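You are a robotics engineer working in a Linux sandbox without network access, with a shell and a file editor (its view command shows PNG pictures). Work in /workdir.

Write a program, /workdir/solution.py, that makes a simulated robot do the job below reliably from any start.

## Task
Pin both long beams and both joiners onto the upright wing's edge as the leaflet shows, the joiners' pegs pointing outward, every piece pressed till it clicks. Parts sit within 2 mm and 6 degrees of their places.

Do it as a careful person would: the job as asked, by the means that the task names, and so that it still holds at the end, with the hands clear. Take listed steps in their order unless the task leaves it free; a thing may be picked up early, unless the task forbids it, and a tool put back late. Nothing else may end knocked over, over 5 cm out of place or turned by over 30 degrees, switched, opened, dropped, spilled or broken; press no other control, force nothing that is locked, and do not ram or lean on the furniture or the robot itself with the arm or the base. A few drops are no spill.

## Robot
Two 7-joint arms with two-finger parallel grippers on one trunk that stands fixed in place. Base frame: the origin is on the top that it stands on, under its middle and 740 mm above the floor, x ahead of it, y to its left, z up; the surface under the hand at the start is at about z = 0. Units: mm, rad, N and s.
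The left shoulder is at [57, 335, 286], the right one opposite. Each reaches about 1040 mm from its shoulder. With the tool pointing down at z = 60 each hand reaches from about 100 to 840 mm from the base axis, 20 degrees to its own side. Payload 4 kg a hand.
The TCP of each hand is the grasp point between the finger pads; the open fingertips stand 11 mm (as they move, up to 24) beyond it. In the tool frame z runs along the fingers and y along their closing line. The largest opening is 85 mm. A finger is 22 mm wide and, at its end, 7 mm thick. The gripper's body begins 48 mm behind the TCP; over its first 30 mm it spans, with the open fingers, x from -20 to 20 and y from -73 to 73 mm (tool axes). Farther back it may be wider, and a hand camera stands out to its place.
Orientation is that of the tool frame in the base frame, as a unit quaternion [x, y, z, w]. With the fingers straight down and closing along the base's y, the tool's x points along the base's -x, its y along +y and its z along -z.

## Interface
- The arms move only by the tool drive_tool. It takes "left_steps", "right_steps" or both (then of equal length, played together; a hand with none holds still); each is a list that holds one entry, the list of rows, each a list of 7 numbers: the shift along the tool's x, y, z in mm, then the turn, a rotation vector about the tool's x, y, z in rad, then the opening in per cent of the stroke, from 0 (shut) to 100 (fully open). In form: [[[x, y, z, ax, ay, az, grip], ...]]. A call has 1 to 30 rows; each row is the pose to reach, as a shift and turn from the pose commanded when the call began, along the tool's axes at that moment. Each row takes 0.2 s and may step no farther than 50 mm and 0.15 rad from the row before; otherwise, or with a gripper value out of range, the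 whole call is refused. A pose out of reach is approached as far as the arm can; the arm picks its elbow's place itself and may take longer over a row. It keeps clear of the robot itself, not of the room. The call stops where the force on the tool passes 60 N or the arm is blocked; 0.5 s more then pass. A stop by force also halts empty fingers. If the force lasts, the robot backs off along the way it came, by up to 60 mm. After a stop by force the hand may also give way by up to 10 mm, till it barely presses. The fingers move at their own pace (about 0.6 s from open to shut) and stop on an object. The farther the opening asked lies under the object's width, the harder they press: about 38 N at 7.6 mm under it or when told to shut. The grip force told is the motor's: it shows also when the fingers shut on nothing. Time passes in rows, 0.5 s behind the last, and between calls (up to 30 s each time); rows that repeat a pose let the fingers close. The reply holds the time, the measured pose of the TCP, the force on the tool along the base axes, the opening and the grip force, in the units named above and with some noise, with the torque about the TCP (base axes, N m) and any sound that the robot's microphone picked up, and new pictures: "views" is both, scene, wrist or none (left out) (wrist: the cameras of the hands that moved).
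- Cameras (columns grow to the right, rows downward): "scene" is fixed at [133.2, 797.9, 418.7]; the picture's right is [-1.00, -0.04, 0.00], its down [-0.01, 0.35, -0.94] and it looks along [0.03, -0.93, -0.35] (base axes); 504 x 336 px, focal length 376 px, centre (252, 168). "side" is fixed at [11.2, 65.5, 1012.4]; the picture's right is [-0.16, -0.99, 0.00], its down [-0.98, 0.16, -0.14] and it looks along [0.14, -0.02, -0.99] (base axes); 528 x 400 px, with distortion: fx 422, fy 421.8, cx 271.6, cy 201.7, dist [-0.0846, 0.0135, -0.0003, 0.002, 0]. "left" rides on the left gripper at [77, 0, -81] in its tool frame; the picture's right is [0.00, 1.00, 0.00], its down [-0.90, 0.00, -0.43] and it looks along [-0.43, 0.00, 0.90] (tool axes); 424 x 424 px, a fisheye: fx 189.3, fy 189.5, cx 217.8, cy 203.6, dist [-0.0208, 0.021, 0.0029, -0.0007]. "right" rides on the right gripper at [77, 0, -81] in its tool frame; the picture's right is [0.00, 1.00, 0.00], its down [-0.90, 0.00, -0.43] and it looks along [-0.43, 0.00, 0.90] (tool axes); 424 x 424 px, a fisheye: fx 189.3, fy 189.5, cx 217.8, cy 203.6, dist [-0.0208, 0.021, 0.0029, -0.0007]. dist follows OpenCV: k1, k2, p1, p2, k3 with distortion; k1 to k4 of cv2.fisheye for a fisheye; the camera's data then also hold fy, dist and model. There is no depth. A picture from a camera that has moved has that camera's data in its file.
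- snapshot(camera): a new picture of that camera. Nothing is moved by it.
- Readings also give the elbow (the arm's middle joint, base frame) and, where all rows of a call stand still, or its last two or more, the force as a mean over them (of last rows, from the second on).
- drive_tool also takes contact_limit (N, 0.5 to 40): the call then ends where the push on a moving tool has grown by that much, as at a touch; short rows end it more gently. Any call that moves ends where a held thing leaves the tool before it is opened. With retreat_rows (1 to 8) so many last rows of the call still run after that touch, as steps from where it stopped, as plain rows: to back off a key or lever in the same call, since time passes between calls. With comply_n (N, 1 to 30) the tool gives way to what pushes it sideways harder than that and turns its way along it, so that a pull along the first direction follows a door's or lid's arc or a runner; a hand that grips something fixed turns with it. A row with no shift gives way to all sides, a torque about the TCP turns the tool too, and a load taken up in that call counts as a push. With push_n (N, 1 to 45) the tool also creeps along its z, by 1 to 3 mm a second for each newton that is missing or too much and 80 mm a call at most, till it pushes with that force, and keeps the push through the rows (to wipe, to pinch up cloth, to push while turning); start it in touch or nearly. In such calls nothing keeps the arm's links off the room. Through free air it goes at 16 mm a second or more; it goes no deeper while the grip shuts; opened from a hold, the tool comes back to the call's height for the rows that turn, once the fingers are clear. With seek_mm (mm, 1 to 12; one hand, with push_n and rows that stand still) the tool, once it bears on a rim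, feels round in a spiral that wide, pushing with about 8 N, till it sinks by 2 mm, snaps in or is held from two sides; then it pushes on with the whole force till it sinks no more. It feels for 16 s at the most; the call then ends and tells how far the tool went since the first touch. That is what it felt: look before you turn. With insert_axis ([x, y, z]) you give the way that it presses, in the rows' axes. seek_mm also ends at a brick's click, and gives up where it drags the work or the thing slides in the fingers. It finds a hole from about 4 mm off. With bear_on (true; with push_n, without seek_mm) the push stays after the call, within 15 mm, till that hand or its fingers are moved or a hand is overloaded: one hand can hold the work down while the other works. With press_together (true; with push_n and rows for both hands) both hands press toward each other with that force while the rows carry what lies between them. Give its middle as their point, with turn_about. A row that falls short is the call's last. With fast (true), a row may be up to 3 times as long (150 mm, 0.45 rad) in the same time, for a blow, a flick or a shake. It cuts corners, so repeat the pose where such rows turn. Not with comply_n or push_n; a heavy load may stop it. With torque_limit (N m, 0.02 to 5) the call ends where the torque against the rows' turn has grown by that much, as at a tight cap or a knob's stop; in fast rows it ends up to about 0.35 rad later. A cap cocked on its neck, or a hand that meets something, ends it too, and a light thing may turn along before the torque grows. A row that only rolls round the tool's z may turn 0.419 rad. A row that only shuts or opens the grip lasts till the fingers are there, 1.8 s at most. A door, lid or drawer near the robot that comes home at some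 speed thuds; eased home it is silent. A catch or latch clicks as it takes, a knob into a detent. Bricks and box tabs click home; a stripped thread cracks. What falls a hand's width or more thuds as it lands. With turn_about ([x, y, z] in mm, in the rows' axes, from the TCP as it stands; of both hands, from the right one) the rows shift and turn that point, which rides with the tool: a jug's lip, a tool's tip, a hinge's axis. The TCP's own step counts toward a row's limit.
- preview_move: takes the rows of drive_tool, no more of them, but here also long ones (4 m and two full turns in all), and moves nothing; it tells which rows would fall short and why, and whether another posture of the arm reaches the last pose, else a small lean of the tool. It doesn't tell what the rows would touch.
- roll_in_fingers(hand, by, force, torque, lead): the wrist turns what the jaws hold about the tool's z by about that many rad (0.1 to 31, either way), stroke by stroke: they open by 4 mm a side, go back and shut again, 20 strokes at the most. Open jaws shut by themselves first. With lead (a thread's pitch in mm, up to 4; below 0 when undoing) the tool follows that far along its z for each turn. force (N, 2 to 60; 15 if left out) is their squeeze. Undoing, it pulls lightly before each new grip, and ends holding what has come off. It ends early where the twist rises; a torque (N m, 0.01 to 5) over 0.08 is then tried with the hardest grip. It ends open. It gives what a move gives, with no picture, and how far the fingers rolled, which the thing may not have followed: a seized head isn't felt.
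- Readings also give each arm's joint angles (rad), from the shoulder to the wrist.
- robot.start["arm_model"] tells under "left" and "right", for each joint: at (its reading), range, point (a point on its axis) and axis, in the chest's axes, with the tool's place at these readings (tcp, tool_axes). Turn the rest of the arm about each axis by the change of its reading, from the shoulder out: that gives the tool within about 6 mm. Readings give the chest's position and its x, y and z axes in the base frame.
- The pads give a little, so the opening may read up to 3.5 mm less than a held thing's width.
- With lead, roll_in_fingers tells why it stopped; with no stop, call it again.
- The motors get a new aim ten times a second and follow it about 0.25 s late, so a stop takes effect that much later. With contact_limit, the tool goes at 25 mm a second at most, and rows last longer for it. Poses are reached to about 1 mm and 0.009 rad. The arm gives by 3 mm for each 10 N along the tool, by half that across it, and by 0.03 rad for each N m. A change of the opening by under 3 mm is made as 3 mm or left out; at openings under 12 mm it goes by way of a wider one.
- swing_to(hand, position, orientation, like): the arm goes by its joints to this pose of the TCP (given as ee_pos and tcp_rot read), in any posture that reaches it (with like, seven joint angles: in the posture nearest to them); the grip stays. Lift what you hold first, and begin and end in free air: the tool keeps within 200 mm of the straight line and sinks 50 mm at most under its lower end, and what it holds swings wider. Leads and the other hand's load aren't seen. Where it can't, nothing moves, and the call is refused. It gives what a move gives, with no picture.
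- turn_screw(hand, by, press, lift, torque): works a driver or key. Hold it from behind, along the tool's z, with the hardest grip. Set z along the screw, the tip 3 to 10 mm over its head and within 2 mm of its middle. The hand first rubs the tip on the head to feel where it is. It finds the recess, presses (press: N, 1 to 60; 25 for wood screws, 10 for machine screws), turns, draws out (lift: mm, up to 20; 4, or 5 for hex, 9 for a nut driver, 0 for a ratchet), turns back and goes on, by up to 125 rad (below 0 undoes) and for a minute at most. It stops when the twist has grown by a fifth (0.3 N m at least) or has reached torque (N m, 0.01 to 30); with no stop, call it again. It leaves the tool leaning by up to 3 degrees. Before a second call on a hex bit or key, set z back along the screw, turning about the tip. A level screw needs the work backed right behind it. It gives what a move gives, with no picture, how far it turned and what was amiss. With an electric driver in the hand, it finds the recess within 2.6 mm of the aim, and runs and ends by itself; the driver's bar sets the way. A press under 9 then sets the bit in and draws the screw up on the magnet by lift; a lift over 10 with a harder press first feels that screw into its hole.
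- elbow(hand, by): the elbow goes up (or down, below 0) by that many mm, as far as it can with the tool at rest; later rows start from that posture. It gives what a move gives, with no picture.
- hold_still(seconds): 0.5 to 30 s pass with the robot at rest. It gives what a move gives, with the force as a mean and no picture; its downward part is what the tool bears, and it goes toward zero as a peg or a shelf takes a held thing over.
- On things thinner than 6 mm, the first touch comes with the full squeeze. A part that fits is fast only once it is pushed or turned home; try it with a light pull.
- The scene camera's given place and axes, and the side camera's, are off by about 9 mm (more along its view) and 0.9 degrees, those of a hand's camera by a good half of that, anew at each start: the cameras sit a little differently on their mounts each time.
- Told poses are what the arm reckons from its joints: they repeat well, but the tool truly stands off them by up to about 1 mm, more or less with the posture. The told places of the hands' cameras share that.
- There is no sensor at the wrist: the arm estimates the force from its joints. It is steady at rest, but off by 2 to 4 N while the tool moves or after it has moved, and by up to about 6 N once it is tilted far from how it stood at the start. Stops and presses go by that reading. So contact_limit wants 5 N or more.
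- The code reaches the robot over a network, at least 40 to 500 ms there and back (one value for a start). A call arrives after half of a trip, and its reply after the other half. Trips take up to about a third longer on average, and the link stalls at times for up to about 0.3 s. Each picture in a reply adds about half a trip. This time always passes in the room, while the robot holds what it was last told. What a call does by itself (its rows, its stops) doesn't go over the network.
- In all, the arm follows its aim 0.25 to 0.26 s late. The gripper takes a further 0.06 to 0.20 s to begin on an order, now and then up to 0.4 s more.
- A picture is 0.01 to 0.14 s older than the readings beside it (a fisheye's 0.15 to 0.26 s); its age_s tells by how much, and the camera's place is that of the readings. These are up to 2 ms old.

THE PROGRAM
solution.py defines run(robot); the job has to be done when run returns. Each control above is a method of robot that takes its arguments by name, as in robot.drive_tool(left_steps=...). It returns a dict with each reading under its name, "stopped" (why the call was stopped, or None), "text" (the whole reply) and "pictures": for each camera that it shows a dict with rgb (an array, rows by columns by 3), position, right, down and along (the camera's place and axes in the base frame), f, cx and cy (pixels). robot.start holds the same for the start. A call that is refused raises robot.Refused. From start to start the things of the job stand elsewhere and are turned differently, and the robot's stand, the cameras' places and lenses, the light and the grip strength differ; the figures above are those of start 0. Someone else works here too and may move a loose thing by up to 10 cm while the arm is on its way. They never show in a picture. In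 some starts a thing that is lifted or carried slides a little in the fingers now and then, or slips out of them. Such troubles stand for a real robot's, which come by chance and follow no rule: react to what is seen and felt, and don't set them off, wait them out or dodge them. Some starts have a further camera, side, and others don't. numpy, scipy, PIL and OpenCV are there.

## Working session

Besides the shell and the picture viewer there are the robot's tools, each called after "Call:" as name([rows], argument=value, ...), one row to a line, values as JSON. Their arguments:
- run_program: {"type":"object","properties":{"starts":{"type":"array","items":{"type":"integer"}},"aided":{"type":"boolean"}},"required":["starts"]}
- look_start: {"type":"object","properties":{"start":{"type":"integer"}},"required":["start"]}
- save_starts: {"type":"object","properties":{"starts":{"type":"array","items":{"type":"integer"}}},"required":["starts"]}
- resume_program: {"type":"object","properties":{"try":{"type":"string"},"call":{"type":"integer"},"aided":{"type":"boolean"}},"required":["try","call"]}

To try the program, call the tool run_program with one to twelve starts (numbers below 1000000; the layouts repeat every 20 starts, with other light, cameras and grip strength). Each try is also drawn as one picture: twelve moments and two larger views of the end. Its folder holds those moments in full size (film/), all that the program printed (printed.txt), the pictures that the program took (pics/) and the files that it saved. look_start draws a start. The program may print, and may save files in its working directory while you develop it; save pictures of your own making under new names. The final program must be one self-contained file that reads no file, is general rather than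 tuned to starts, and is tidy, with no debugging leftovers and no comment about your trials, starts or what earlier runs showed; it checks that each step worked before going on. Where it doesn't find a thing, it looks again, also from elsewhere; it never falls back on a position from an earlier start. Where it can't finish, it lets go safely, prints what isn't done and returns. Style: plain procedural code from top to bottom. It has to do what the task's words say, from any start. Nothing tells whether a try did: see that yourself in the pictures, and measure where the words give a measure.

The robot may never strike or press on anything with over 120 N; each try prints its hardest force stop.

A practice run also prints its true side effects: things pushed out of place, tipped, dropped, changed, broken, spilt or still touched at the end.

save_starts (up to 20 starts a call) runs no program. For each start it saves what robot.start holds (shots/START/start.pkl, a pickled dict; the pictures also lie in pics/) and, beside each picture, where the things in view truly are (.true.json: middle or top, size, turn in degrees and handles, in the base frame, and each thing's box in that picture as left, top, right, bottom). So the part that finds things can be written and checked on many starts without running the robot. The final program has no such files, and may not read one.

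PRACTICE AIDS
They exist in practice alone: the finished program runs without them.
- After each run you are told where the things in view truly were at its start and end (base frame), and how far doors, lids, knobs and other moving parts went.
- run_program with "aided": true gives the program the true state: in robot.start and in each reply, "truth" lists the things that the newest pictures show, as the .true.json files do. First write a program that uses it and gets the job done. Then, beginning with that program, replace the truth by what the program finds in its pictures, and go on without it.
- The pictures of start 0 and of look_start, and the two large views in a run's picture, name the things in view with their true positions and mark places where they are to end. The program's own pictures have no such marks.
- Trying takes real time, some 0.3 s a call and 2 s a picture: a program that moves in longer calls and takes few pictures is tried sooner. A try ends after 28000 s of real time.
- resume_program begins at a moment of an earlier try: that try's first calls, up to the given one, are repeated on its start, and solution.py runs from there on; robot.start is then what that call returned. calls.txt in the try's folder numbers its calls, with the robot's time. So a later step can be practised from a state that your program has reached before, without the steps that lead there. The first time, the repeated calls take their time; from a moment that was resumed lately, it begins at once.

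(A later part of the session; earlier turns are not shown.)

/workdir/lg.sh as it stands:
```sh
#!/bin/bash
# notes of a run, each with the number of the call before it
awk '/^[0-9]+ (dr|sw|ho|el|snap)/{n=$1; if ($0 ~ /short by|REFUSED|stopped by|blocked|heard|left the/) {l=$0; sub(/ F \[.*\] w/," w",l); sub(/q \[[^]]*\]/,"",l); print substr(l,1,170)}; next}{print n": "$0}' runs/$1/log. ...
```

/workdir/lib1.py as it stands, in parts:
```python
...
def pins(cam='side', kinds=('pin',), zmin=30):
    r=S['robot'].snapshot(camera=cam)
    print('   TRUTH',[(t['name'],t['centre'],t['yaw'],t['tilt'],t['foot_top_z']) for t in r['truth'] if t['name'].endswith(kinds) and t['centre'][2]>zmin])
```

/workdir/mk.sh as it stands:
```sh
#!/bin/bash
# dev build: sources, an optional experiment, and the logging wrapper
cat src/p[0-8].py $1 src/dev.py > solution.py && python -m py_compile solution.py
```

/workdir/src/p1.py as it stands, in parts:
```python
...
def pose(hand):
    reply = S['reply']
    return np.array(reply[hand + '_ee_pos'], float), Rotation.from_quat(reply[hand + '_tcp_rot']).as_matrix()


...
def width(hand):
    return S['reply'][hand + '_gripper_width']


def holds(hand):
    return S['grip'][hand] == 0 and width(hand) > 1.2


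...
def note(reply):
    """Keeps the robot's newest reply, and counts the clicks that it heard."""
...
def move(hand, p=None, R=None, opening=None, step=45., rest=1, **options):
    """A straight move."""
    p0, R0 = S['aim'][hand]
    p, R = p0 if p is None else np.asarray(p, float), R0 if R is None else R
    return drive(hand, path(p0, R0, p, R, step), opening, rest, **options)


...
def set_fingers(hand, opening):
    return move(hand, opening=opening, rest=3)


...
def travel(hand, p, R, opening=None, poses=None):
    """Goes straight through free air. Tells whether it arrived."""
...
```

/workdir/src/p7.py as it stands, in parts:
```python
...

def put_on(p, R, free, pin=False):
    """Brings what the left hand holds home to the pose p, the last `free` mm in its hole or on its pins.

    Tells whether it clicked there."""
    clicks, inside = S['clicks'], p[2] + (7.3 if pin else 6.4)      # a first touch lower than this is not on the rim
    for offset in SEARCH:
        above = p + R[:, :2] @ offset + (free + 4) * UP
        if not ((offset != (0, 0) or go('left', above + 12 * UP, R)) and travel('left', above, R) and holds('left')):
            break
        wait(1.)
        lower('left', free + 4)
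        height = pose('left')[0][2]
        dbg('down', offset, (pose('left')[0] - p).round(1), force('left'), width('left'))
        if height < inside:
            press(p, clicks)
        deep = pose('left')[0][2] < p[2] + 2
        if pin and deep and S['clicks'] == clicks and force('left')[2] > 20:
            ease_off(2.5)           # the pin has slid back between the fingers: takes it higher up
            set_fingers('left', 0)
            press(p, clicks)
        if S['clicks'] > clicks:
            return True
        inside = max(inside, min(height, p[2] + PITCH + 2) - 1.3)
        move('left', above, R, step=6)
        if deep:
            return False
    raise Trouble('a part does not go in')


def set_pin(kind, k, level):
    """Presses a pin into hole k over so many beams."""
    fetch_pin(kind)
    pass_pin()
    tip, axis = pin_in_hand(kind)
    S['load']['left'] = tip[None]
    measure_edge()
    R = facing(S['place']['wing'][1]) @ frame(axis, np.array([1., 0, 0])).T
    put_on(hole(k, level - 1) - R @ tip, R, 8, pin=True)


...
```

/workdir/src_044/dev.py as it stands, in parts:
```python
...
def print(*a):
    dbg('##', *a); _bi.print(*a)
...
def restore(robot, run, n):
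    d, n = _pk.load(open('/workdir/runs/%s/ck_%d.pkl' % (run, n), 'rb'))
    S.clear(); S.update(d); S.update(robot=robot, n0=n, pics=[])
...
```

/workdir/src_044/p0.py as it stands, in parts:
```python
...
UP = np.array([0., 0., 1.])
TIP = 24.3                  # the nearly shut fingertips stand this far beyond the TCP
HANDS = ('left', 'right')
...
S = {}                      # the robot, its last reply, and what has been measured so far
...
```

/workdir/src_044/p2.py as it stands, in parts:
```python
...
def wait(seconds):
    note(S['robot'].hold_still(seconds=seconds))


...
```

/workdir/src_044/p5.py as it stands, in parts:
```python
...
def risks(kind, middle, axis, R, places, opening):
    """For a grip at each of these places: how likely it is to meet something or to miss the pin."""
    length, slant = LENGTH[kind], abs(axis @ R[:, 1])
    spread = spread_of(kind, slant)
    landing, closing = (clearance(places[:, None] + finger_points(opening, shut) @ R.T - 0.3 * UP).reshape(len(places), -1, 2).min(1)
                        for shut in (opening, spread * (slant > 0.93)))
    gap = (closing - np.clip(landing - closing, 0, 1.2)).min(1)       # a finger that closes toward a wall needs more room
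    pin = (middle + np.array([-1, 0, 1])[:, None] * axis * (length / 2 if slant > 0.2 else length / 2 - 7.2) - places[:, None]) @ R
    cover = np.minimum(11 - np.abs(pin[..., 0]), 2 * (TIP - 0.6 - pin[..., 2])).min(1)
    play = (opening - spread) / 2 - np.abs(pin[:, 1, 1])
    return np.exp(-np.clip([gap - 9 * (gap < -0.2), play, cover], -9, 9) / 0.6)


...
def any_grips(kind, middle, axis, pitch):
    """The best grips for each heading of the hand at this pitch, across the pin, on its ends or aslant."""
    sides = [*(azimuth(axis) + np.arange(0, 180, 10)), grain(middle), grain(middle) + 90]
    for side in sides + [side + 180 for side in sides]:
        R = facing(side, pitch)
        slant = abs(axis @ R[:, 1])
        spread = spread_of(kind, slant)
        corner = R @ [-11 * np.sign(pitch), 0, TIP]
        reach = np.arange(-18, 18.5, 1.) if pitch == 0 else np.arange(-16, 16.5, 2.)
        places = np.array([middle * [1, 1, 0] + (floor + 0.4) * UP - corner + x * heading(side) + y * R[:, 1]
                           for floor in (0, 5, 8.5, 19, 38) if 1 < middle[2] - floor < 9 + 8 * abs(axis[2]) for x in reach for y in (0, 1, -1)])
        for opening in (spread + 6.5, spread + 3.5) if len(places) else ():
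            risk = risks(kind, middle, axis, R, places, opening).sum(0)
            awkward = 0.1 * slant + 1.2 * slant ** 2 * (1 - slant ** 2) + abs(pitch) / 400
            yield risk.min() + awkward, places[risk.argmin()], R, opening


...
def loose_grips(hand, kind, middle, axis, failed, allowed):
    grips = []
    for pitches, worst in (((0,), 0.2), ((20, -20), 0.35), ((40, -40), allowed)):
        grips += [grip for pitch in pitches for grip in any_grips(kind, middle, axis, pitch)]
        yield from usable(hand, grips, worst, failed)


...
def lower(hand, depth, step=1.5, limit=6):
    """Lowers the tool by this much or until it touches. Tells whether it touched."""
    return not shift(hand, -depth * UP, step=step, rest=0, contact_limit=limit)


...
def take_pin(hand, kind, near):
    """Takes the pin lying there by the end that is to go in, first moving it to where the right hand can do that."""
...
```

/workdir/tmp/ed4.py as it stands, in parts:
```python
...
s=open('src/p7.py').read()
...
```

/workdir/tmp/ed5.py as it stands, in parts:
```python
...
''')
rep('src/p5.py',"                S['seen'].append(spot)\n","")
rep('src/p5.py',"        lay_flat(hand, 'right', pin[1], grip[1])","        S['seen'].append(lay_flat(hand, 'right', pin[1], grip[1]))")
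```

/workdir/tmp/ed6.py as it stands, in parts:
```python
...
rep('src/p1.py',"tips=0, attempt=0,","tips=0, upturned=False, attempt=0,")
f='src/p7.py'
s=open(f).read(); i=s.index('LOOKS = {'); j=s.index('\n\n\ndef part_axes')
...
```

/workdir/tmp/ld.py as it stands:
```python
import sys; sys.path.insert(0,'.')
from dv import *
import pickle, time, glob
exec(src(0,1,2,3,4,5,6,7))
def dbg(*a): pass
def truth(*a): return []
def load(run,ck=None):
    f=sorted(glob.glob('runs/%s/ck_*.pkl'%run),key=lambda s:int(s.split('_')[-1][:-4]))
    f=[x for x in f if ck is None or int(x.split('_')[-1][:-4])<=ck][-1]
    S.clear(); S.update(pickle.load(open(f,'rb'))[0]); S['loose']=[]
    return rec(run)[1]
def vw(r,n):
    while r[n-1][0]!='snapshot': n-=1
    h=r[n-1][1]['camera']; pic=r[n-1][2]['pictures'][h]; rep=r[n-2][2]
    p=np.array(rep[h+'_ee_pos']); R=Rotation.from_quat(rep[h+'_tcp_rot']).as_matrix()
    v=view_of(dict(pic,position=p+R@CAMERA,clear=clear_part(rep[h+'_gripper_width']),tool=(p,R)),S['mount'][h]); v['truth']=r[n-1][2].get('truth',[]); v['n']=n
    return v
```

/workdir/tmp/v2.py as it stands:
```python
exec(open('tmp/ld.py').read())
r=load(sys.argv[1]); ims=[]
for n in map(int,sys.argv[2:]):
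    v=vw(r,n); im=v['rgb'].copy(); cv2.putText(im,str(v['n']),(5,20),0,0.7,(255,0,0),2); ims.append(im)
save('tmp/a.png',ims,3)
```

```bash
cd /workdir; ./lg.sh 045_start25 | awk '/===== the lower beam/{f=1} f' | grep -v "fits\|rough" | cut -c1-220 | head -50
```

```text
580: CK ===== the lower beam 580
586: blue [-0.52 -0.54 -0.36 -0.01 1.17 0.06 0.01 0.03 -0.01]
586: edge [0.3 0. 0. ] [199.9 -55.5 102. ] -89.9 0.73 0.73 0.73
589: beam tray (array([ 227.36405897,-339.8305739 ,9. ]),(-99.45)) 0.89 [('beam tray',[228,-340,7],-99,0)]
595: beam [ 223.6 -339.2 20. ] -99.9 0 0.2 up 0.85 [(B[224,-339,16],-100,0),('beam tray',[228,-340,7],-99,0)]
595: grip risk 0.06 side -100 pitch 0 open 16 [ 227.8 -315.5 37.8]
602: width 7
607: down (0,0) [ 0.8 -0.7 11.2] [ 1.6 0.3 -0.1] 7
611: down (0.9,0) [ 0.1 -0.7 11.4] [ 2.1 -1.4 0. ] 7
615: down (-0.9,0) [-0.2 0.4 12.4] [ 1. -2.9 -0.3] 7
616 drL 1186 3 [199.7,-17.8,148.7] w 0 q stopped in row 3 (left hand): the held thing left the tool; the commanded pose is now the measured one
616: TROUBLE a part has slipped from the fingers
622: blue [-0.53 -0.56 -0.51 -0.17 0.34 -0.07 -0.1 -0.13 -0.1 ]
622: edge [3. 0.8 0. ] [202.9 -54.7 102. ] -89.4 0.37 0.38 0.5
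628: blue [-0.53 -0.55 -0.51 -0.14 0.26 -0.06 -0.08 -0.09 -0.11]
628: edge [2.7 0.9 0. ] [202.6 -54.6 102. ] -89.4 0.37 0.37 0.52
634: blue [-0.54 -0.53 -0.62 -0.19 0.19 -0.08 -0.1 -0.1 -0.11]
634: edge [2.8 0.8 0. ] [202.7 -54.7 102. ] -89.4 0.38 0.37 0.51
640: blue [-0.53 -0.56 -0.5 -0.19 0.3 -0.07 -0.09 -0.09 -0.11]
640: edge [2.8 0.9 0. ] [202.7 -54.6 102. ] -89.4 0.39 0.39 0.54
640: TROUBLE the edge of the wing is not to be found
646: blue [-0.53 -0.55 -0.49 -0.14 0.3 -0.07 -0.08 -0.06 -0.1 ]
646: edge [2.7 0.4 0. ] [202.6 -55.1 102. ] -89.4 0.38 0.39 0.52
652: blue [-0.53 -0.56 -0.5 -0.16 0.36 -0.1 -0.12 -0.08 -0.12]
652: edge [2.8 0.8 0. ] [202.7 -54.7 102. ] -89.4 0.41 0.4 0.55
658: blue [-0.54 -0.53 -0.59 -0.11 0.18 -0.08 -0.11 -0.1 -0.12]
658: edge [3.1 0.8 0. ] [203. -54.7 102. ] -89.4 0.34 0.34 0.49
664: blue [-0.53 -0.55 -0.5 -0.18 0.3 -0.07 -0.1 -0.09 -0.11]
664: edge [2.8 0.9 0. ] [202.7 -54.6 102. ] -89.6 0.41 0.4 0.49
664: TROUBLE the edge of the wing is not to be found
670: blue [ 0. -0.06 -0.29 -0.54 -0.55 -0.54 -0.26 0.19 -0.08]
670: edge [2.7 1.5 0. ] [202.6 -54. 102. ] -89.4 0.38 0.41 0.56
676: blue [-0.53 -0.56 -0.5 -0.13 0.38 -0.07 -0.08 -0.06 -0.11]
676: edge [2.6 0.8 0. ] [202.5 -54.7 102. ] -89.4 0.37 0.38 0.51
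682: blue [-0.54 -0.53 -0.59 -0.18 0.17 -0.07 -0.11 -0.1 -0.12]
682: edge [2.7 0.6 0. ] [202.6 -54.9 102. ] -89.6 0.38 0.39 0.5
688: blue [ 0. -0.06 -0.26 -0.54 -0.55 -0.54 -0.26 0.22 -0.08]
688: edge [2.6 1.5 0. ] [202.5 -54. 102. ] -89.4 0.35 0.37 0.54
688: TROUBLE the edge of the wing is not to be found
694: blue [-0.53 -0.55 -0.51 -0.14 0.3 -0.06 -0.09 -0.11 -0.1 ]
694: edge [2.6 0.8 0. ] [202.5 -54.7 102. ] -89.4 0.39 0.39 0.52
700: blue [-0.53 -0.55 -0.5 -0.17 0.34 -0.07 -0.08 -0.1 -0.11]
700: edge [2.6 0.7 0. ] [202.5 -54.8 102. ] -89 0.37 0.38 0.52
706: blue [-0.37 -0.53 -0.55 -0.54 -0.67 -0.2 0.22 -0.08 -0.11]
706: edge [2.8 0.5 0. ] [202.8 -55. 102. ] -89.6 0.39 0.39 0.55
712: blue [-0.53 -0.55 -0.5 -0.13 0.3 -0.08 -0.1 -0.09 -0.1 ]
712: edge [2.6 0.7 0. ] [202.5 -54.8 102. ] -89 0.4 0.4 0.54
712: TROUBLE the edge of the wing is not to be found
718: blue [-0.53 -0.55 -0.51 -0.18 0.31 -0.09 -0.1 -0.07 -0.11]
718: edge [2.9 0.8 0. ] [202.8 -54.7 102. ] -89.2 0.37 0.37 0.52
```

```bash
cd /workdir; ./lg.sh 045_start307 | cut -c1-200 | head -120
```

```text
37: wing [199.93019037 44.24939078 102. ] -89.75 0.7688662
66: beam tray (array([ 230.07590319,-206.73202667,9. ]),(-89.95)) 0.87 [('beam tray',[230,-210,7],-90,0)]
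66: CK ===== the left long pin 66
69: pin tray (array([219.41994491,272.39678146,19. ]),(-90.75)) 0.85 [('pin tray',[219,273,10],-91,0)]
78: pin long [265.6 321.4 7.5] [0.24 0.97 0.06] 0.97 [([265,322,8],-25,93)]
78: others [('long',array([260.,276.,8.])),('short',array([291.,362.,3.])),('short',array([230.,318.,8.]))] [[260,276,8],[291,362,3],[230,319,8]]
78: grip risk 0.18 side 179 pitch 0 open 31 [263.6 321.4 29.7]
83: touch False [ 0.3 0.4 -1.5]
86: width 23.7
87 drR 172 7 [314.3,134.5,64] w 0 stopped in row 7 (right hand): the held thing left the tool; the commanded pose is now the measured one
87: TROUBLE a part has slipped from the fingers
87: elbow 50 [ 0.6 1. -0.8 1.5 0.8 1. 1.8]
91: pin tray (array([219.11994491,272.09678146,19. ]),(-90.55)) 0.9 [('pin tray',[219,273,10],-91,0)]
100: pin long [259.7 275.3 7.8] [0.87 0.48 0.11] 0.95 [([260,276,8],107,93)]
100: others [('short',array([211.,276.,8.]))] [[212,277,8],[219,273,10]]
109: pin short [211.6 276.5 7.8] [-0.98 0.16 -0.13] 0.93 [([212,277,8],-125,96)]
109: others [('long',array([260.,276.,8.])),('short',array([230.,318.,8.]))] [[260,276,8],[230,319,8],[219,273,10]]
109: grip risk 0.01 side 170 pitch 0 open 11 [217.5 275.5 29.7]
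114: touch True [ 0.5 0.1 -0.5]
117: width 6.1
124: laid [330. 120. 1.]
127: pin tray (array([219.61994491,272.59678146,19. ]),(-90.64999999999999)) 0.92 [('pin tray',[219,273,10],-91,0)]
136: pin long [259.7 276.1 8. ] [0.88 0.47 0.07] 0.96 [([260,276,8],107,93)]
136: others [] [[219,273,10]]
138: sweep 0.64 side 89 pitch 0 [262.5 259.1 29.7] [ 0.1 10. 0. ]
141: touch True [ 0.1 0.2 -0.7]
147: pin tray (array([219.11994491,272.09678146,19. ]),(-90.64999999999999)) 0.91 [('pin tray',[219,273,10],-91,0)]
156: pin long [252. 289.3 9.4] [0. 1. 0.07] 0.91 [([252,290,8],1,93)]
156: others [('short',array([230.,318.,8.]))] [[230,319,8],[219,273,10]]
156: grip risk 0.21 side -1 pitch 0 open 31 [261. 289.2 29.7]
161: touch False [-0. 0.7 -1.3]
164: width 23.7
171: laid [330. 225. 1.]
180: pin long [321.5 220.4 3.1] [-0.34 0.94 0.07] 0.98 [([321,221,3],21,93)]
180: others [] []
180: grip risk 0.00 side -70 pitch 0 open 12 [318. 229.8 24.7]
183: collar 0.102 52
186: collar 0.206 53
192: collar 0.353 53
192: grip risk 0.00 side -70 pitch 0 open 12 [318. 229.8 24.7]
197: touch True [-0. 0. -0.2]
200: width 6.4
200: reseat -0.09 [ 1.4 1. 0.7 1.2 -0.7 1.2 -2. ] [ 0.8 0.9 0. 1.9 -1.6 0.9 2. ] True
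200: low swing 150
209: meet [ 0.1 -0.4 1.4]
211: both 4.8 6.4
217: held l long pin [-0.3 0.1 25.6] -179 52
220: held l long pin [-0.3 -0.6 25.1] -179 52
220: in hand [0.7 0.6] 0 [13.3 0.4] 0 0.93 4.8
224 drL 433 18 [275.4,228.8,147.9] w 0 heard: thud|stopped in row 8 (left hand): the held thing left the tool; the commanded pose is now the measured one
224: TROUBLE a part has slipped from the fingers
231: pin tray (array([219.31994491,275.29678146,19. ]),(-90.14999999999999)) 0.89 [('pin tray',[219,276,10],-90,0)]
240: pin long [312.4 165.9 3.1] [ 0.97 0.24 -0.03] 0.98 [([312,166,3],100,93)]
240: others [('short',array([326.,119.,4.]))] [[326,119,3]]
240: grip risk 0.00 side 14 pitch 0 open 12 [302.7 163.6 24.7]
243: collar -0.144 53
246: collar -0.23 53
246: reseat -0.12 [ 1.2 1.2 -0.3 1. 0.8 1.6 0.5] [ 0.9 0.9 0. 1.8 -1.8 0.6 -0.6] False
252: collar -0.389 52
252: grip risk 0.00 side 14 pitch 0 open 12 [302.7 163.6 24.7]
252: elbow 85 [ 0.4 1.2 -0.9 1.8 -1.2 -0.1 -0.7]
253: reseat -0.26 [ 0.4 1.1 -0.8 1.8 -0.6 -0. -1.4] [ 1.1 0.8 0. 1.4 0. 0.9 -0.9] False
253: low swing 150
260: touch True [-0.2 0.8 -0.5]
263: width 6.4
263: reseat -0.14 [ 1.1 0.8 -0. 1.4 0. 0.9 -0.9] [ 0.8 0.9 0. 1.9 -1.6 0.9 2. ] True
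263: low swing 210
272: meet [-0.2 -0.5 3.7]
274: both 0 4.5
277: TROUBLE the left hand does not get the pin
290: laid [315. 60. 1.]
290: elbow 43 [ 1.5 0.8 0.9 1.8 -0.8 0.9 0.1]
294: pin tray (array([219.11994491,275.49678146,19. ]),(-90.14999999999999)) 0.9 [('pin tray',[219,276,10],-90,0)]
310: pin long [242.2 74.4 3.3] [ 0.14 0.98 -0.15] 0.94 [([242,75,3],174,93)]
310: others [] []
312: sweep 2.87 side 150 pitch 35 [252.8 93.9 28.6] [ 0. -10. 0.]
315: touch True [ 0.7 -0.1 -2.4]
318: elbow 39 [ 0.3 0.9 -0.7 1.7 -0.1 0.7 1.9]
328: pin long [240.9 68.8 3.6] [ 0. 0.99 -0.13] 0.92 [([241,69,3],-179,93)]
328: others [] []
337: pin long [241. 68.8 4.3] [-0.01 1. -0.08] 0.93 [([241,69,3],-179,93)]
337: others [] []
353: pin long [314.6 59. 12.7] [ 0.01 -0.01 1. ] 0.98 [([314,60,12],68,180)]
353: others [] []
353: grip risk 0.00 side -34 pitch 0 open 11 [314.6 59. 24.7]
358: touch True [-0.2 0.2 -0.2]
361: width 6.1
361: elbow 71 [ 1.6 0.9 1. 1.8 -0.9 1. -0.8]
369: laid [315. 0. 1.]
372: elbow 35 [ 1.6 0.8 0.8 1.8 -0.7 0.9 -1.9]
379: pin long [323.4 -10.9 3.6] [-0.6 0.8 -0.03] 0.98 [([324,-11,3],38,93)]
379: others [] []
379: grip risk 0.00 side -53 pitch 0 open 12 [317.4 -3. 24.7]
379: reseat -0.27 [ 1.2 0.8 0.3 1.6 -0.3 0.8 -2.2] [ 1.1 0.8 0. 2.4 2.4 0.8 -0. ] False
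379: low swing 210
385: collar -0.218 53
388: collar -0.387 53
388: grip risk 0.00 side 127 pitch 0 open 12 [329.4 -18.9 24.7]
388: reseat -0.03 [ 0.9 0.8 -0.3 2.4 2.4 1. 0.2] [ 0.9 0.6 0. 2. -0. 0.6 1.4] False
388: low swing 210
395: touch True [-0.1 0.5 -0.5]
398: width 0
407: pin long [323.4 -10.9 5. ] [0. 0. 1.] 0 []
416: pin long [379.7 -86.4 2.9] [-0.6 0.8 -0.04] 0.98 [([379,-86,3],38,93)]
416: others [] []
416: grip risk 0.14 side -153 pitch 0 open 31 [379.7 -86.4 24.7]
421: touch True [-0.2 -0.3 -1.3]
424: width 24
431: laid [345. -60. 1.]
444: pin long [350.7 -53.3 2.8] [-0.73 0.68 -0.04] 0.98 [([351,-53,3],-133,93)]
444: others [] []
444: grip risk 0.00 side 137 pitch 0 open 12 [358. -60. 24.7]
444: elbow 43 [ 1.3 0.8 0.8 1.7 -0.8 0.9 -2. ]
445: reseat -0.17 [ 1. 0.7 0.3 1.7 -0.3 0.8 -2.4] [ 0.5 0.8 0. 2.4 -2.3 0.8 0.1] False
445: low swing 150
450: collar -0.162 52
453: collar -0.284 52
456: collar -0.472 53
456: grip risk 0.00 side 137 pitch 0 open 12 [358. -60. 24.7]
461: touch True [-0. 0.3 -0.5]
```

```bash
cd /workdir; awk '/^59[5-9] |^60[0-9] |^61[0-9] |^down|^held/' runs/045_start25/log.txt | awk '/^595/{f=1} f' | head -34 | cut -c1-230; python tmp/v2.py 045_start25 619 622 631
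```

```text
595 snap left
596 drL 1153 3 [227.1, -315.4, 65.2] F [0.3, -1.1, 1.2] w 16.0 q   
597 drL 1154 2 [227.3, -315.4, 53.9] F [1.1, 0.3, 0.0] w 16.0 q   
598 hoR 1156 0 [308.0, -582.8, 354.7] F [-0.7, 0.7, -0.4] w 14.1 q [-0.7, 0.1, 0.1, 1.6, -0.0, 1.4, 0.0]  
599 drL 1157 6 [227.7, -315.9, 37.7] F [2.4, -1.0, 0.0] w 16.0 q  {'contact_limit': 6} 
600 hoR 1159 0 [308.0, -582.8, 354.7] F [-0.8, 0.6, -0.4] w 14.1 q [-0.7, 0.1, 0.1, 1.6, -0.0, 1.4, 0.0]  
601 drL 1160 4 [227.7, -315.9, 38.5] F [2.5, -1.0, 0.3] w 7.7 q   
602 drL 1162 5 [227.8, -315.7, 68.9] F [0.5, -0.8, 0.2] w 7.0 q   
603 drL 1163 3 [227.6, -314.7, 152.4] F [0.9, -0.4, -0.8] w 7.0 q   
604 drL 1166 10 [199.7, -18.7, 159.1] F [0.9, 0.6, -0.4] w 7.7 q [0.9, 0.4, -0.4, 2.0, 0.2, 0.8, 0.2]  
605 drL 1167 2 [200.0, -19.0, 147.2] F [1.2, 0.9, 1.7] w 7.0 q   
606 hoR 1169 0 [308.0, -582.8, 354.7] F [-1.0, 0.5, -0.2] w 14.1 q [-0.7, 0.1, 0.1, 1.6, -0.0, 1.4, 0.0]  
607 drL 1171 14 [200.5, -20.1, 139.0] F [1.6, 0.3, -0.1] w 7.0 q [0.9, 0.4, -0.4, 2.0, 0.2, 0.8, 0.2] {'contact_limit': 6} stopped in row 9 (left hand): the force on the tool changed by as much as was asked; the commanded pose now
down (0, 0) [ 0.8 -0.7 11.2] [ 1.6  0.3 -0.1] 7.0
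608 drL 1173 3 [199.6, -19.4, 147.8] F [0.5, -2.1, -1.1] w 7.0 q   
609 drL 1174 2 [199.7, -19.4, 147.9] F [1.4, -1.4, -0.1] w 7.0 q   
610 hoR 1176 0 [308.0, -582.8, 354.7] F [-0.9, 0.5, -0.3] w 14.1 q [-0.7, 0.1, 0.1, 1.6, -0.0, 1.4, 0.0]  
611 drL 1178 14 [199.8, -20.1, 139.2] F [2.1, -1.4, 0.0] w 7.0 q [0.9, 0.4, -0.4, 2.0, 0.2, 0.8, 0.1] {'contact_limit': 6} stopped in row 9 (left hand): the force on the tool changed by as much as was asked; the commanded pose now
down (0.9, 0) [ 0.1 -0.7 11.4] [ 2.1 -1.4  0. ] 7.0
612 drL 1180 3 [199.6, -20.0, 147.9] F [0.2, -1.2, -1.6] w 7.0 q   
613 drL 1181 2 [199.5, -18.9, 148.2] F [1.6, -4.1, -1.1] w 7.0 q   
614 hoR 1182 0 [308.0, -582.8, 354.7] F [-0.9, 0.6, -0.2] w 14.1 q [-0.7, 0.1, 0.1, 1.6, -0.0, 1.4, 0.0]  
615 drL 1185 14 [199.5, -19.0, 140.2] F [1.0, -2.9, -0.3] w 7.0 q [0.9, 0.4, -0.4, 2.0, 0.2, 0.8, 0.2] {'contact_limit': 6} stopped in row 9 (left hand): the force on the tool changed by as much as was asked; the commanded pose no
down (-0.9, 0) [-0.2  0.4 12.4] [ 1.  -2.9 -0.3] 7.0
616 drL 1186 3 [199.7, -17.8, 148.7] F [0.6, -0.7, -0.8] w 0.0 q   stopped in row 3 (left hand): the held thing left the tool; the commanded pose is now the measured one
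617 drL 1187 2 [197.4, -14.9, 171.3] F [0.3, -0.4, -0.3] w 0.0 q   
618 hoR 1189 0 [307.9, -582.8, 354.7] F [-1.0, 0.5, -0.2] w 14.1 q [-0.7, 0.1, 0.1, 1.6, -0.0, 1.4, 0.0]  
619 snap left
```

```bash
cd /workdir; ./lg.sh 045_start307 | grep -v "reseat\|elbow\|low swing\|others\|collar\|pin tray" | awk -F: '$1+0>=461' | cut -c1-170 | head -90
```

```text
461: touch True [-0. 0.3 -0.5]
464 drR 898 6 [358.1,-59.9,56.9] w 0 q stopped in row 6 (right hand): the held thing left the tool; the commanded pose is now the measured one
464: TROUBLE a part has slipped from the fingers
483: pin long [241. 68.8 3.2] [ 0. 1. -0.03] 0.94 [([241,69,3],-179,93)]
492: pin long [240.9 68.9 3.3] [-0. 1. -0.08] 0.93 [([241,69,3],-179,93)]
517: pin long [334.4 -44.7 2.2] [ 0.92 0.39 -0.08] 0.98 [([334,-44,3],106,93)]
517: grip risk 0.00 side 23 pitch 0 open 12 [325.2 -48.5 24.7]
529: grip risk 0.00 side 23 pitch 0 open 12 [325.2 -48.5 24.7]
534: touch True [-0.2 0.2 -0.3]
537: width 6.1
546: meet [-0.5 -0.9 1.8]
548: both 4.8 6.1
554: held l long pin [ 0.4 0. 26.6] -77 54
557: held l long pin [ 0. -0.4 26.2] -77 54
557: in hand [1. 0.8] 0 [13.8 -0.9] -2.5 0.93 4.8
564: held l long pin [-0.1 0.8 25.9] -13 3
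567: held l long pin [-0. 0.6 26.2] -13 3
567: edge [ 0.2 -0.2 0. ] [200.1 44. 102. ] -90 0.77 0.75 0.75
573: down (0,0) [0.3 0.1 5.8] [ 1.9 -1.4 1.9] 4.8
581 drL 1108 2 [200,111.5,132.8] w 4.8 q heard: snap
581: pushed -0.6 [-0.1 0.2 0.7] [-0.3 -0.3 8.1] 4.8
584: CK ===== the right long pin 584
609: pin long [241.1 68.6 4.6] [-0. 1. -0.04] 0.93 [([241,69,3],-179,93)]
618: pin long [241. 68.8 3.8] [-0.01 1. -0.08] 0.93 [([241,69,3],-179,93)]
645: pin long [241.1 68.5 4.4] [-0. 1. -0.1] 0.95 [([241,69,3],-179,93)]
654: pin long [241. 69. 3.4] [-0.01 1. -0.09] 0.93 [([241,69,3],-179,93)]
668: TROUBLE no long pin is to be found
688: pin long [240.9 68.8 3.2] [ 0. 1. -0.05] 0.93 [([241,69,3],-179,93)]
697: pin long [240.7 68.9 3.8] [ 0. 0.99 -0.12] 0.93 [([241,69,3],-179,93)]
724: pin long [241. 68.6 3.3] [ 0.01 1. -0.09] 0.95 [([241,69,3],-179,93)]
733: pin long [240.9 68.8 3.8] [-0.01 0.99 -0.1 ] 0.93 [([241,69,3],-179,93)]
767: pin long [240.8 69.1 4. ] [0.01 1. 0.01] 0.93 [([241,69,3],-179,93)]
776: pin long [240.8 69. 3.8] [-0. 1. 0.02] 0.94 [([241,69,3],-179,93)]
815: TROUBLE no long pin is to be found
817 drL 1516 7 [304,-270.1,324.2] w 12.8 left hand out of reach,approached as far as the arm can: row 6 (row 6: joint 4,6 at its end (1 is at the shoulder); short
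818 drL 1518 3 [302.9,-268.4,331.3] w 12.8 q left hand out of reach,approached as far as the arm can: row 1 (row 1: joint 4,6 at its end (1 is at the shoulder); sho
819 drL 1519 2 [302.9,-268.3,331.3] w 12.8 q left hand out of reach,approached as far as the arm can: row 1 (row 1: joint 4,6 at its end (1 is at the shoulder); sho
843: pin long [240.9 68.7 3.6] [-0. 1. -0.02] 0.93 [([241,69,3],-179,93)]
852: pin long [241.1 69. 3.2] [-0.01 1. -0.08] 0.91 [([241,69,3],-179,93)]
879: pin long [241.1 68.6 3.7] [-0. 0.99 -0.1 ] 0.96 [([241,69,3],-179,93)]
888: pin long [241. 68.9 3.7] [ 0. 1. -0.07] 0.93 [([241,69,3],-179,93)]
905: pin long [241.1 68.4 4.8] [-0.01 0.99 -0.16] 0.94 [([241,69,3],-179,93)]
914: pin long [240.9 68.8 3.4] [-0. 1. -0.08] 0.93 [([241,69,3],-179,93)]
939: pin long [240.8 69.2 4. ] [0.01 1. 0. ] 0.92 [([241,69,3],-179,93)]
948: pin long [240.7 69.2 3.6] [-0. 1. 0.04] 0.93 [([241,69,3],-179,93)]
987: TROUBLE no long pin is to be found
989 drL 1823 7 [304.1,-270.2,323.9] w 12.8 left hand out of reach,approached as far as the arm can: row 6 (row 6: joint 4,6 at its end (1 is at the shoulder); short
990 drL 1824 3 [303.4,-268.1,331.3] w 12.8 q left hand out of reach,approached as far as the arm can: row 1 (row 1: joint 4,6 at its end (1 is at the shoulder); sho
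991 drL 1826 2 [303.3,-268.1,331.2] w 12.8 q left hand out of reach,approached as far as the arm can: row 1 (row 1: joint 4,6 at its end (1 is at the shoulder); sho
1014: pin long [240.9 68.6 3.4] [ 0.01 1. -0.01] 0.93 [([241,69,3],-179,93)]
1023: pin long [240.9 69. 3.5] [-0.01 1. -0.05] 0.92 [([241,69,3],-179,93)]
1050: pin long [241. 68.6 4. ] [ 0. 1. -0.1] 0.92 [([241,69,3],-179,93)]
1059: pin long [240.9 68.8 3.3] [ 0.01 1. -0.04] 0.92 [([241,69,3],-179,93)]
1076: pin long [240.8 68.5 4.2] [ 0. 0.99 -0.11] 0.92 [([241,69,3],-179,93)]
1085: pin long [240.9 68.9 4.3] [-0.01 1. -0.02] 0.92 [([241,69,3],-179,93)]
1112: pin long [240.8 69.1 3.4] [-0. 1. 0.02] 0.94 [([241,69,3],-179,93)]
1121: pin long [240.9 69.3 4.5] [-0. 1. 0.01] 0.93 [([241,69,3],-179,93)]
1161: TROUBLE no long pin is to be found
1163 drL 2131 7 [304,-269.6,325.3] w 12.8 left hand out of reach,approached as far as the arm can: row 6 (row 6: joint 4,6 at its end (1 is at the shoulder); shor
1164 drL 2132 2 [304,-269.4,325.1] w 12.8 q left hand out of reach,approached as far as the arm can: row 1 (row 1: joint 4,6 at its end (1 is at the shoulder); sh
1165 drL 2133 2 [304,-269.4,325.1] w 12.8 q left hand out of reach,approached as far as the arm can: row 1 (row 1: joint 4,6 at its end (1 is at the shoulder); sh
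1189: pin long [241.1 68.5 3.2] [ 0. 1. -0.03] 0.93 [([241,69,3],-179,93)]
1198: pin long [240.9 68.7 3.3] [-0. 1. -0.02] 0.93 [([241,69,3],-179,93)]
1225: pin long [241. 68.6 4.5] [-0. 0.99 -0.12] 0.95 [([241,69,3],-179,93)]
1234: pin long [240.8 68.9 3.1] [-0. 1. -0.01] 0.92 [([241,69,3],-179,93)]
1269: pin long [241.1 69.1 3.6] [0. 1. 0.] 0.93 [([241,69,3],-179,93)]
1278: pin long [240.9 69.1 3.4] [0. 1. 0.06] 0.93 [([241,69,3],-179,93)]
1317: TROUBLE no long pin is to be found
1319 drL 2403 7 [304.9,-270.9,322.9] w 12.8 left hand out of reach,approached as far as the arm can: row 5 (row 5: joint 4,6 at its end (1 is at the shoulder); shor
1320 drL 2405 3 [303.9,-268,330.8] w 12.8 q left hand out of reach,approached as far as the arm can: row 1 (row 1: joint 4,6 at its end (1 is at the shoulder); sh
1321 drL 2406 2 [304,-268.1,330.8] w 12.8 q left hand out of reach,approached as far as the arm can: row 1 (row 1: joint 4,6 at its end (1 is at the shoulder); sh
1345: pin long [240.9 68.9 3.2] [ 0. 1. -0.03] 0.94 [([241,69,3],-179,93)]
1354: pin long [240.9 68.9 3.9] [-0. 1. -0.03] 0.92 [([241,69,3],-179,93)]
1382: pin long [241.1 68.6 4.3] [-0.01 0.99 -0.13] 0.95 [([241,69,3],-179,93)]
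1391: pin long [240.8 69.1 3.7] [-0. 0.99 -0.13] 0.93 [([241,69,3],-179,93)]
1425: pin long [240.9 69.3 3.9] [-0. 1. -0.01] 0.94 [([241,69,3],-179,93)]
1434: pin long [240.7 69.1 3.6] [-0. 1. 0.02] 0.94 [([241,69,3],-179,93)]
1473: TROUBLE no long pin is to be found
1475 drL 2676 7 [303.9,-269.7,325.9] w 12.8 left hand out of reach,approached as far as the arm can: row 6 (row 6: joint 4,6 at its end (1 is at the shoulder); shor
1476 drL 2676 2 [303.8,-269.7,325.4] w 12.8 q left hand out of reach,approached as far as the arm can: row 1 (row 1: joint 4,6 at its end (1 is at the shoulder); sh
1477 drL 2677 2 [303.8,-269.7,325.5] w 12.8 q left hand out of reach,approached as far as the arm can: row 1 (row 1: joint 4,6 at its end (1 is at the shoulder); sh
1500: pin long [241.1 68.8 3.1] [ 0. 1. -0.06] 0.94 [([241,69,3],-179,93)]
1509: pin long [241.1 69. 3.3] [-0.01 1. -0.07] 0.92 [([241,69,3],-179,93)]
1536: pin long [240.9 68.6 3.7] [-0. 1. -0.03] 0.92 [([241,69,3],-179,93)]
1545: pin long [241. 68.9 3.8] [-0. 1. -0.01] 0.93 [([241,69,3],-179,93)]
1562: pin long [241. 68.3 3.5] [ 0.01 1. -0.09] 0.93 [([241,69,3],-179,93)]
1571: pin long [240.9 68.8 3.9] [ 0.01 0.99 -0.13] 0.93 [([241,69,3],-179,93)]
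1596: pin long [240.8 69. 3.3] [0. 1. 0.03] 0.94 [([241,69,3],-179,93)]
1605: pin long [240.9 69.1 4.1] [-0. 1. -0.] 0.93 [([241,69,3],-179,93)]
1644: TROUBLE no long pin is to be found
```

```bash
cd /workdir; cp tmp/a.png tmp/b.png; python tmp/v2.py 045_start307 304 307 310 322 325 328; python - <<'E'
import cv2,numpy as np
a=[cv2.imread('tmp/%s.png'%n) for n in 'ba']
cv2.imwrite('tmp/c.png',np.vstack(a))
E
```

```text
(no output)
```

View /workdir/tmp/c.png

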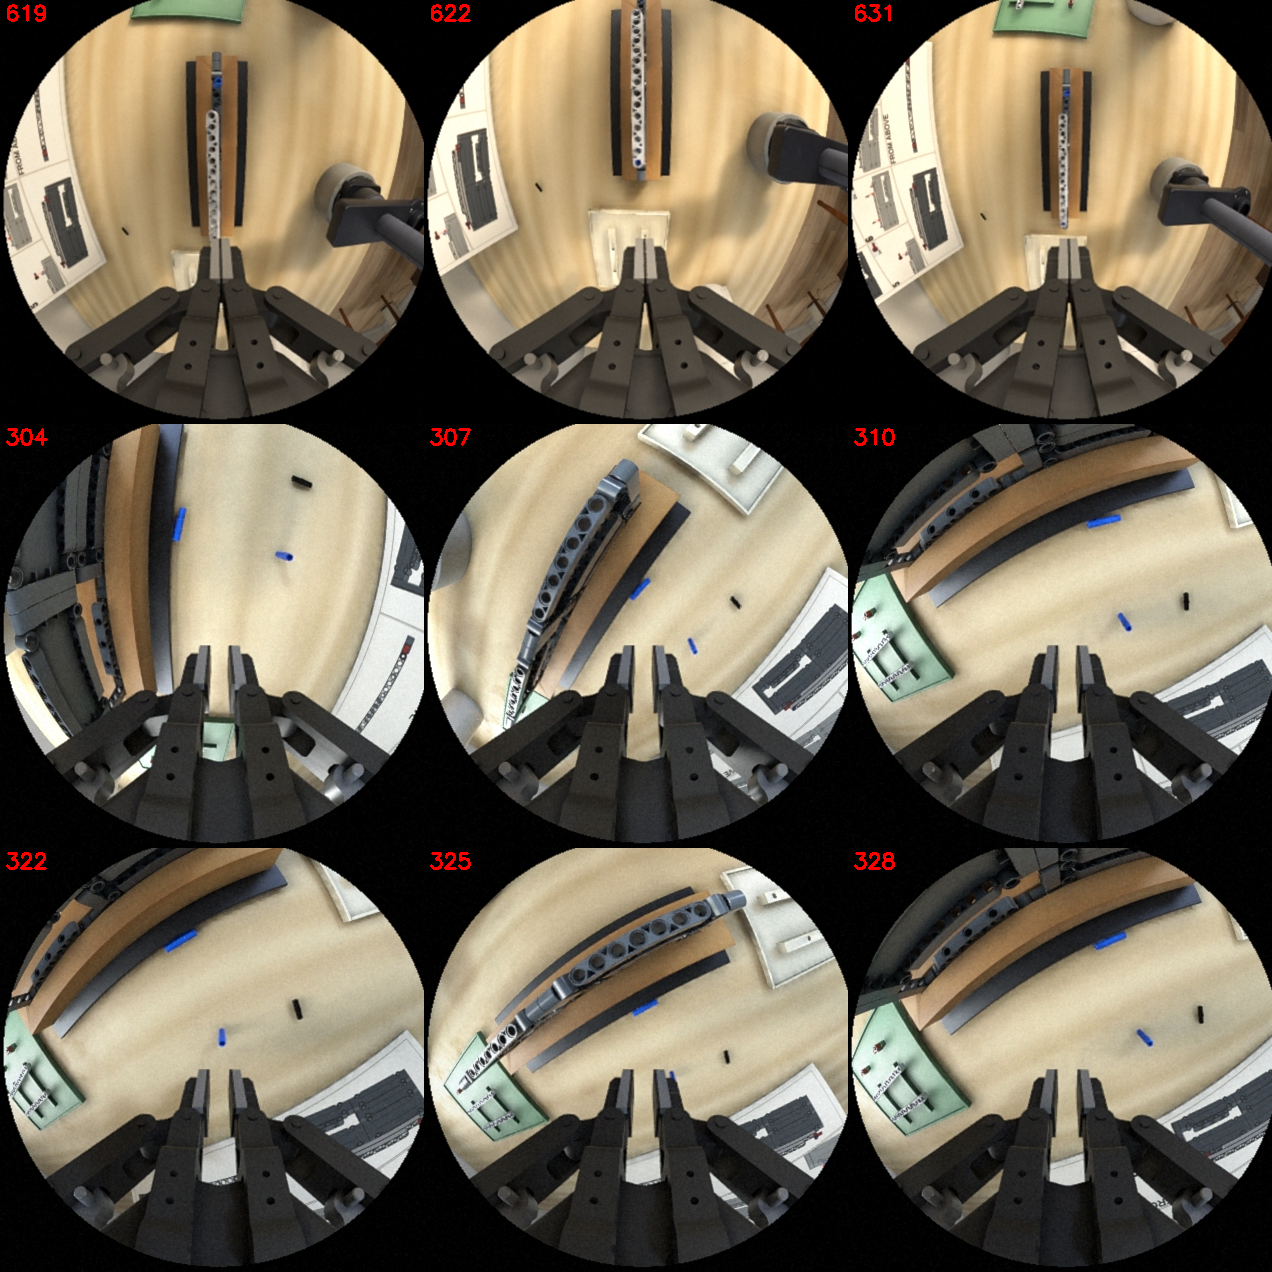

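```bash
cd /workdir; cat > tmp/ds2.py <<'E'
import glob,re,numpy as np
num=lambda s:[float(x) for x in re.findall(r'-?\d+\.?\d*',s)]
tot=0
for d in sorted(glob.glob('runs/03[2-9]*')+glob.glob('runs/04*')):
    try: L=open(d+'/log.txt').read().replace('np.float64','').split('\n')
    except: continue
    w=None; seen=[]; n=sum('left the tool' in l for l in L); tot+=n; at=[]
    for i,l in enumerate(L):
        if l.startswith('wing '): w=num(l)[:2]
        if 'left the tool' in l and w:
            v=num(l[l.index('['):]); at.append('%s(%.0f,%.0f,%.0f)'%(l.split()[1][2],v[0]-w[0],v[1]-w[1],v[2]))
        if l.startswith('pin ') and '[(' in l and w and not l.startswith('pin tray'):
            v=num(l[l.index('[('):]); x,y,z=v[0]-w[0],v[1]-w[1]+4,v[2]
            if abs(x)<62 and abs(y)<128 and all(np.hypot(x-a,y-b)>25 for a,b,_ in seen): seen.append((round(x),round(y),z))
    if seen or n: print(d[5:].replace('_start','/'),' '.join(at),'NEAR' if seen else '',seen or '')
print(tot)
E
python tmp/ds2.py | cut -c1-260
```

```text
032/7 R(63,277,61) L(35,107,166)  
033/15 R(-127,116,341) L(4,175,156) R(-77,161,65) L(15,303,144)  
033/18 L(65,252,150)  
033/19 L(40,232,161)  
033/7 L(83,192,156) R(157,-30,340)  
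034/15   
035/18 L(28,93,155) R(161,256,64)  
035/7 L(87,198,156) L(82,190,158)  
040/119 R(105,-16,316)  
040/18 L(66,287,150)  
042/113 L(36,258,154) L(66,-231,68)  
042/119 R(-100,220,64)  
044/25 R(156,128,352) L(50,187,163) L(54,200,162) L(96,-164,66)  
044/28 R(31,226,62)  
044/31 L(84,329,144)  
045/119 L(46,244,157)  
045/25 L(69,240,159) L(0,38,149)  
045/307 R(114,90,64) L(75,185,148) R(158,-104,57) NEAR [(42, 35, 3.0)]
045/311 L(34,165,165) L(-7,-155,153)  
37
```

```bash
cd /workdir; grep -l restore ex*.py; cat ex18.py | head -30; cat ex20.py | head -50; sed -n '326,330p;580,582p;612,618p' runs/045_start307/calls.txt | cut -c1-150
```

```text
ex15.py
ex16.py


def setup_from_truth(robot):
    import sys; sys.path.insert(0, '/workdir')
    begin(robot)
    T = list(robot.start['truth'])
    for hand in HANDS: move(hand, np.r_[pose(hand)[0][:2], 400])
    g = lambda n: [t for t in T if t['name'] == n][0]
    w = g('upright wing'); S['place']['wing'] = (np.array([*w['centre'][:2], 102.]) - 4.5 * heading(w['yaw']), w['yaw'])
    w = g('wing leaflet'); S['place']['leaflet'] = (np.array([*w['centre'][:2], 8.]) - 96 * heading(w['yaw'] + 90), w['yaw'])
    swing('left', PARK); swing('right', READY + [0, 0, 0, 0, 0, 0, -1.5]); calibrate('right')


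def run(robot):
    setup_from_truth(robot)
    w = S['place']['wing']
    find_pin_tray([look_at('right', w[0] * [1, 1, 0] + [20, 240, 0], (0, 0, 230))])
    for kind, near in (('short', [349, 197, 3]), ('long', [253, 227, 8])):
        near = np.array(near, float)
        if kind == 'long':
            m, ax = measure_pin('right', kind, near)
            grip = approach('right', loose_grips('right', kind, m, ax, [], 1)); S['loose'] = []
            grip_at('right', kind, *grip); near = lay_down('right', 'right')
        for roll, pitch, h in ((0, 0, 4.4), (0, 0, 4.0), (0, 0, 3.6), (0, 0, 3.2), (12, 0, 4.4), (12, 0, 4.0), (12, 0, 3.6)):
            m, ax = measure_pin('right', kind, near); near = m; S['loose'] = []
            side = azimuth(ax)
            if np.cos(np.radians(side - azimuth(pose('right')[1][:, 0]))) < 0: side += 180
            R = facing(side)
            p = m * [1, 1, 0] + (TIP + 0.4) * UP
            approach('right', iter([(p, R, 12.)]))


def run(robot):
    begin(robot)
    for hand in HANDS: move(hand, np.r_[pose(hand)[0][:2], 400])
    swing('left', PARK); swing('right', READY + [0, 0, 0, 0, 0, 0, -1.5])
    col = np.array([57., 335, 0])
    for ang in (15, -40):
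        for side in (0, 90, 180, -90):
            R = facing(side + ang)
            p = col + 220 * heading(ang) + 150 * UP
            q = posture('right', p, R)
            if q is None: p = col + 220 * heading(ang - 15) + 150 * UP; q = posture('right', p, R)
            if q is None: print('none', ang, side); continue
            swing('right', q); move('right', opening=12, rest=3)
            p0, R0 = S['aim']['right']
            ds = [200 - 5 * i for i in range(30)]
            rows = [np.r_[R0.T @ (col + d * heading(ang) + 25 * UP - p0), rotvec(R0.T @ R), 14].tolist() for d in ds]
            rep = robot.preview_move(right_steps=[rows])
            print(ang, side, rep['text'][:420])
    R = facing(150); q = posture('right', np.array([260., 200, 150]), R); swing('right', q)
    for p, R in (([260, 200, 150], facing(150, 30)), ([260, 330, 150], facing(180, 30)), ([260, 250, 300], facing(160, 50))):
        travel('right', np.array(p, float), R); look('right')
    robot.snapshot(camera='scene')
    travel('right', np.array([151., 167, 60]), facing(100)); print(joints('right').round(2), S['reply']['right_elbow'])
    rep = robot.elbow(hand='right', by=-120); note(rep); print(joints('right').round(2), rep['right_elbow'], rep['right_ee_pos'], rep['time'], rep['text'][-200:])
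    rep = robot.elbow(hand='right', by=300); note(rep); print(joints('right').round(2), rep['right_elbow'], rep['right_ee_pos'], rep['time'], rep['text'][-200:])
326 645.2 s drive_tool
327 647.0 s hold_still
328 647.2 s snapshot
329 652.8 s drive_tool
330 654.5 s hold_still
580 1107.4 s drive_tool
581 1108.5 s drive_tool
582 1109.7 s drive_tool
612 1165.0 s snapshot
613 1166.5 s drive_tool
614 1168.3 s hold_still
615 1168.5 s snapshot
616 1170.0 s drive_tool
617 1171.8 s hold_still
618 1172.0 s snapshot
```

```bash
cd /workdir; cat > tmp/ed7.py <<'E'
from tmp.e import *
f='src/p5.py'
rep(f,"""    cover = np.minimum(11 - np.abs(pin[..., 0]), 2 * (TIP - 0.6 - pin[..., 2])).min(1)""",
"""    deeper = 5 * (abs(R[2, 0]) - R[2, 2] - 1)       # a leaning finger sinks by its rounded corner
    cover = np.minimum(11 - np.abs(pin[..., 0]), 2 * (TIP - 0.6 + deeper - pin[..., 2])).min(1)""")
rep(f,"reach = np.arange(-18, 18.5, 1.) if pitch == 0 else np.arange(-16, 16.5, 2.)","reach = np.arange(-21, 21.5, 1. if abs(pitch) < 15 else 2.)")
rep(f,"((40, -40), allowed)):","((10, -10, 40, -40), allowed)):")
f='src/p7.py'
rep(f,'''def put_on(p, R, free, pin=False):
    """Brings what the left hand holds home to the pose p, the last `free` mm in its hole or on its pins.

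    Tells whether it clicked there."""
''','''def feel_home(p, R, free, pin):
    """Lowers the part at one place after another until it goes in, and presses. Tells whether it clicked."""
''')
rep(f,'''def set_pin(''','''def put_on(p, R, free, pin=False):
    """Brings what the left hand holds home to the pose p, the last `free` mm in its hole or on its pins.

    Tells whether it clicked there. A part that slips out and stays in its place is taken off again."""
    clicks, breadth, load = S['clicks'], width('left'), S['load']['left']
    try:
        return feel_home(p, R, free, pin)
    except Trouble:
        lost = S['clicks'] == clicks and not holds('left') and np.linalg.norm(pose('left')[0] - p) < 50
        if lost and set_fingers('left', 30) and travel('left', p + 28 * UP, R):
            wait(0.5)
            lower('left', 25.5, 3)
            set_fingers('left', 0)
            dbg('regain', width('left'), breadth)
            if abs(width('left') - breadth - pin) > 1 + pin:
                set_fingers('left', 16)
            S['load']['left'] = load
            move('left', p + 32 * UP, R, step=6)
        raise


def set_pin(''')
E
python -c "exec(open('tmp/ed7.py').read())"
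cat > tmp/t_g.py <<'E'
exec(open('tmp/ld.py').read())
r=load('045_start307',100); S['reply']=r[327][2] if 'left_ee_pos' in r[327][2] else r[326][2]
def dbg(*a): print(*a)
for kind,m,ax in (('long',[240.9,68.8,2.8],[0,1,0]),('long',[242.2,74.4,2.8],[0.14,0.99,0]),('short',[241,20,2.8],[0,1,0]),('short',[159.3,100,2.8],[0,1,0]),('short',[226,20,10.8],[0,1,0]),('short',[232,20,10.8],[1,0,0]),('short',[208,20,40.8],[0,1,0]),('short',[214,20,40.8],[1,0,0])):
    print(kind,m,ax); t=time.time()
    for hand in HANDS: list(islice(loose_grips(hand,kind,np.array(m),np.array(ax,float),[],31.5),2))
E
python tmp/t_g.py
```

```text
long [240.9, 68.8, 2.8] [0, 1, 0]
grip risk 12.64 side -0 pitch -10 open 30 [253.3  68.8  26.2]
grip risk 12.69 side -0 pitch -10 open 28 [253.3  68.8  26.2]
grip risk 12.64 side -0 pitch -10 open 30 [253.3  68.8  26.2]
grip risk 12.69 side -0 pitch -10 open 28 [253.3  68.8  26.2]
long [242.2, 74.4, 2.8] [0.14, 0.99, 0]
grip risk 18.66 side 0 pitch -10 open 31 [253.6  74.4  26.2]
grip risk 18.71 side 0 pitch -10 open 28 [253.6  74.4  26.2]
grip risk 18.66 side 0 pitch -10 open 31 [253.6  74.4  26.2]
grip risk 18.71 side 0 pitch -10 open 28 [253.6  74.4  26.2]
short [241, 20, 2.8] [0, 1, 0]
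grip risk 12.75 side -0 pitch -10 open 22 [253.4  20.   26.2]
grip risk 12.79 side -0 pitch -10 open 20 [253.4  20.   26.2]
grip risk 12.75 side -0 pitch -10 open 22 [253.4  20.   26.2]
grip risk 12.79 side -0 pitch -10 open 20 [253.4  20.   26.2]
short [159.3, 100, 2.8] [0, 1, 0]
grip risk 21.74 side 180 pitch -10 open 22 [145.9 100.   26.2]
grip risk 21.79 side 180 pitch -10 open 20 [145.9 100.   26.2]
short [226, 20, 10.8] [0, 1, 0]
short [232, 20, 10.8] [1, 0, 0]
grip risk 0.39 side 0 pitch -20 open 11 [245.   20.1  32. ]
grip risk 0.40 side 0 pitch -20 open 11 [245.  20.  32.]
grip risk 0.39 side 0 pitch -20 open 11 [245.   20.1  32. ]
grip risk 0.40 side 0 pitch -20 open 11 [245.  20.  32.]
short [208, 20, 40.8] [0, 1, 0]
short [214, 20, 40.8] [1, 0, 0]
```

```bash
cd /workdir; cat > ex23.py <<'E'


def run(robot):
    restore(robot, '045_start307', 66)
    S['reply'] = dict(S['reply']); S.update(n0=0)
    note(robot.hold_still(seconds=0.5))
    S['aim'] = {h: pose(h) for h in HANDS}; S['grip'] = {h: width(h) / 0.85 for h in HANDS}
    S['attempt'] = 2
    ok = take_pin('right', 'long', np.array([241., 69, 3]))
    print(ok)
E
./mk.sh ex23.py
```

```text
(no output)
```

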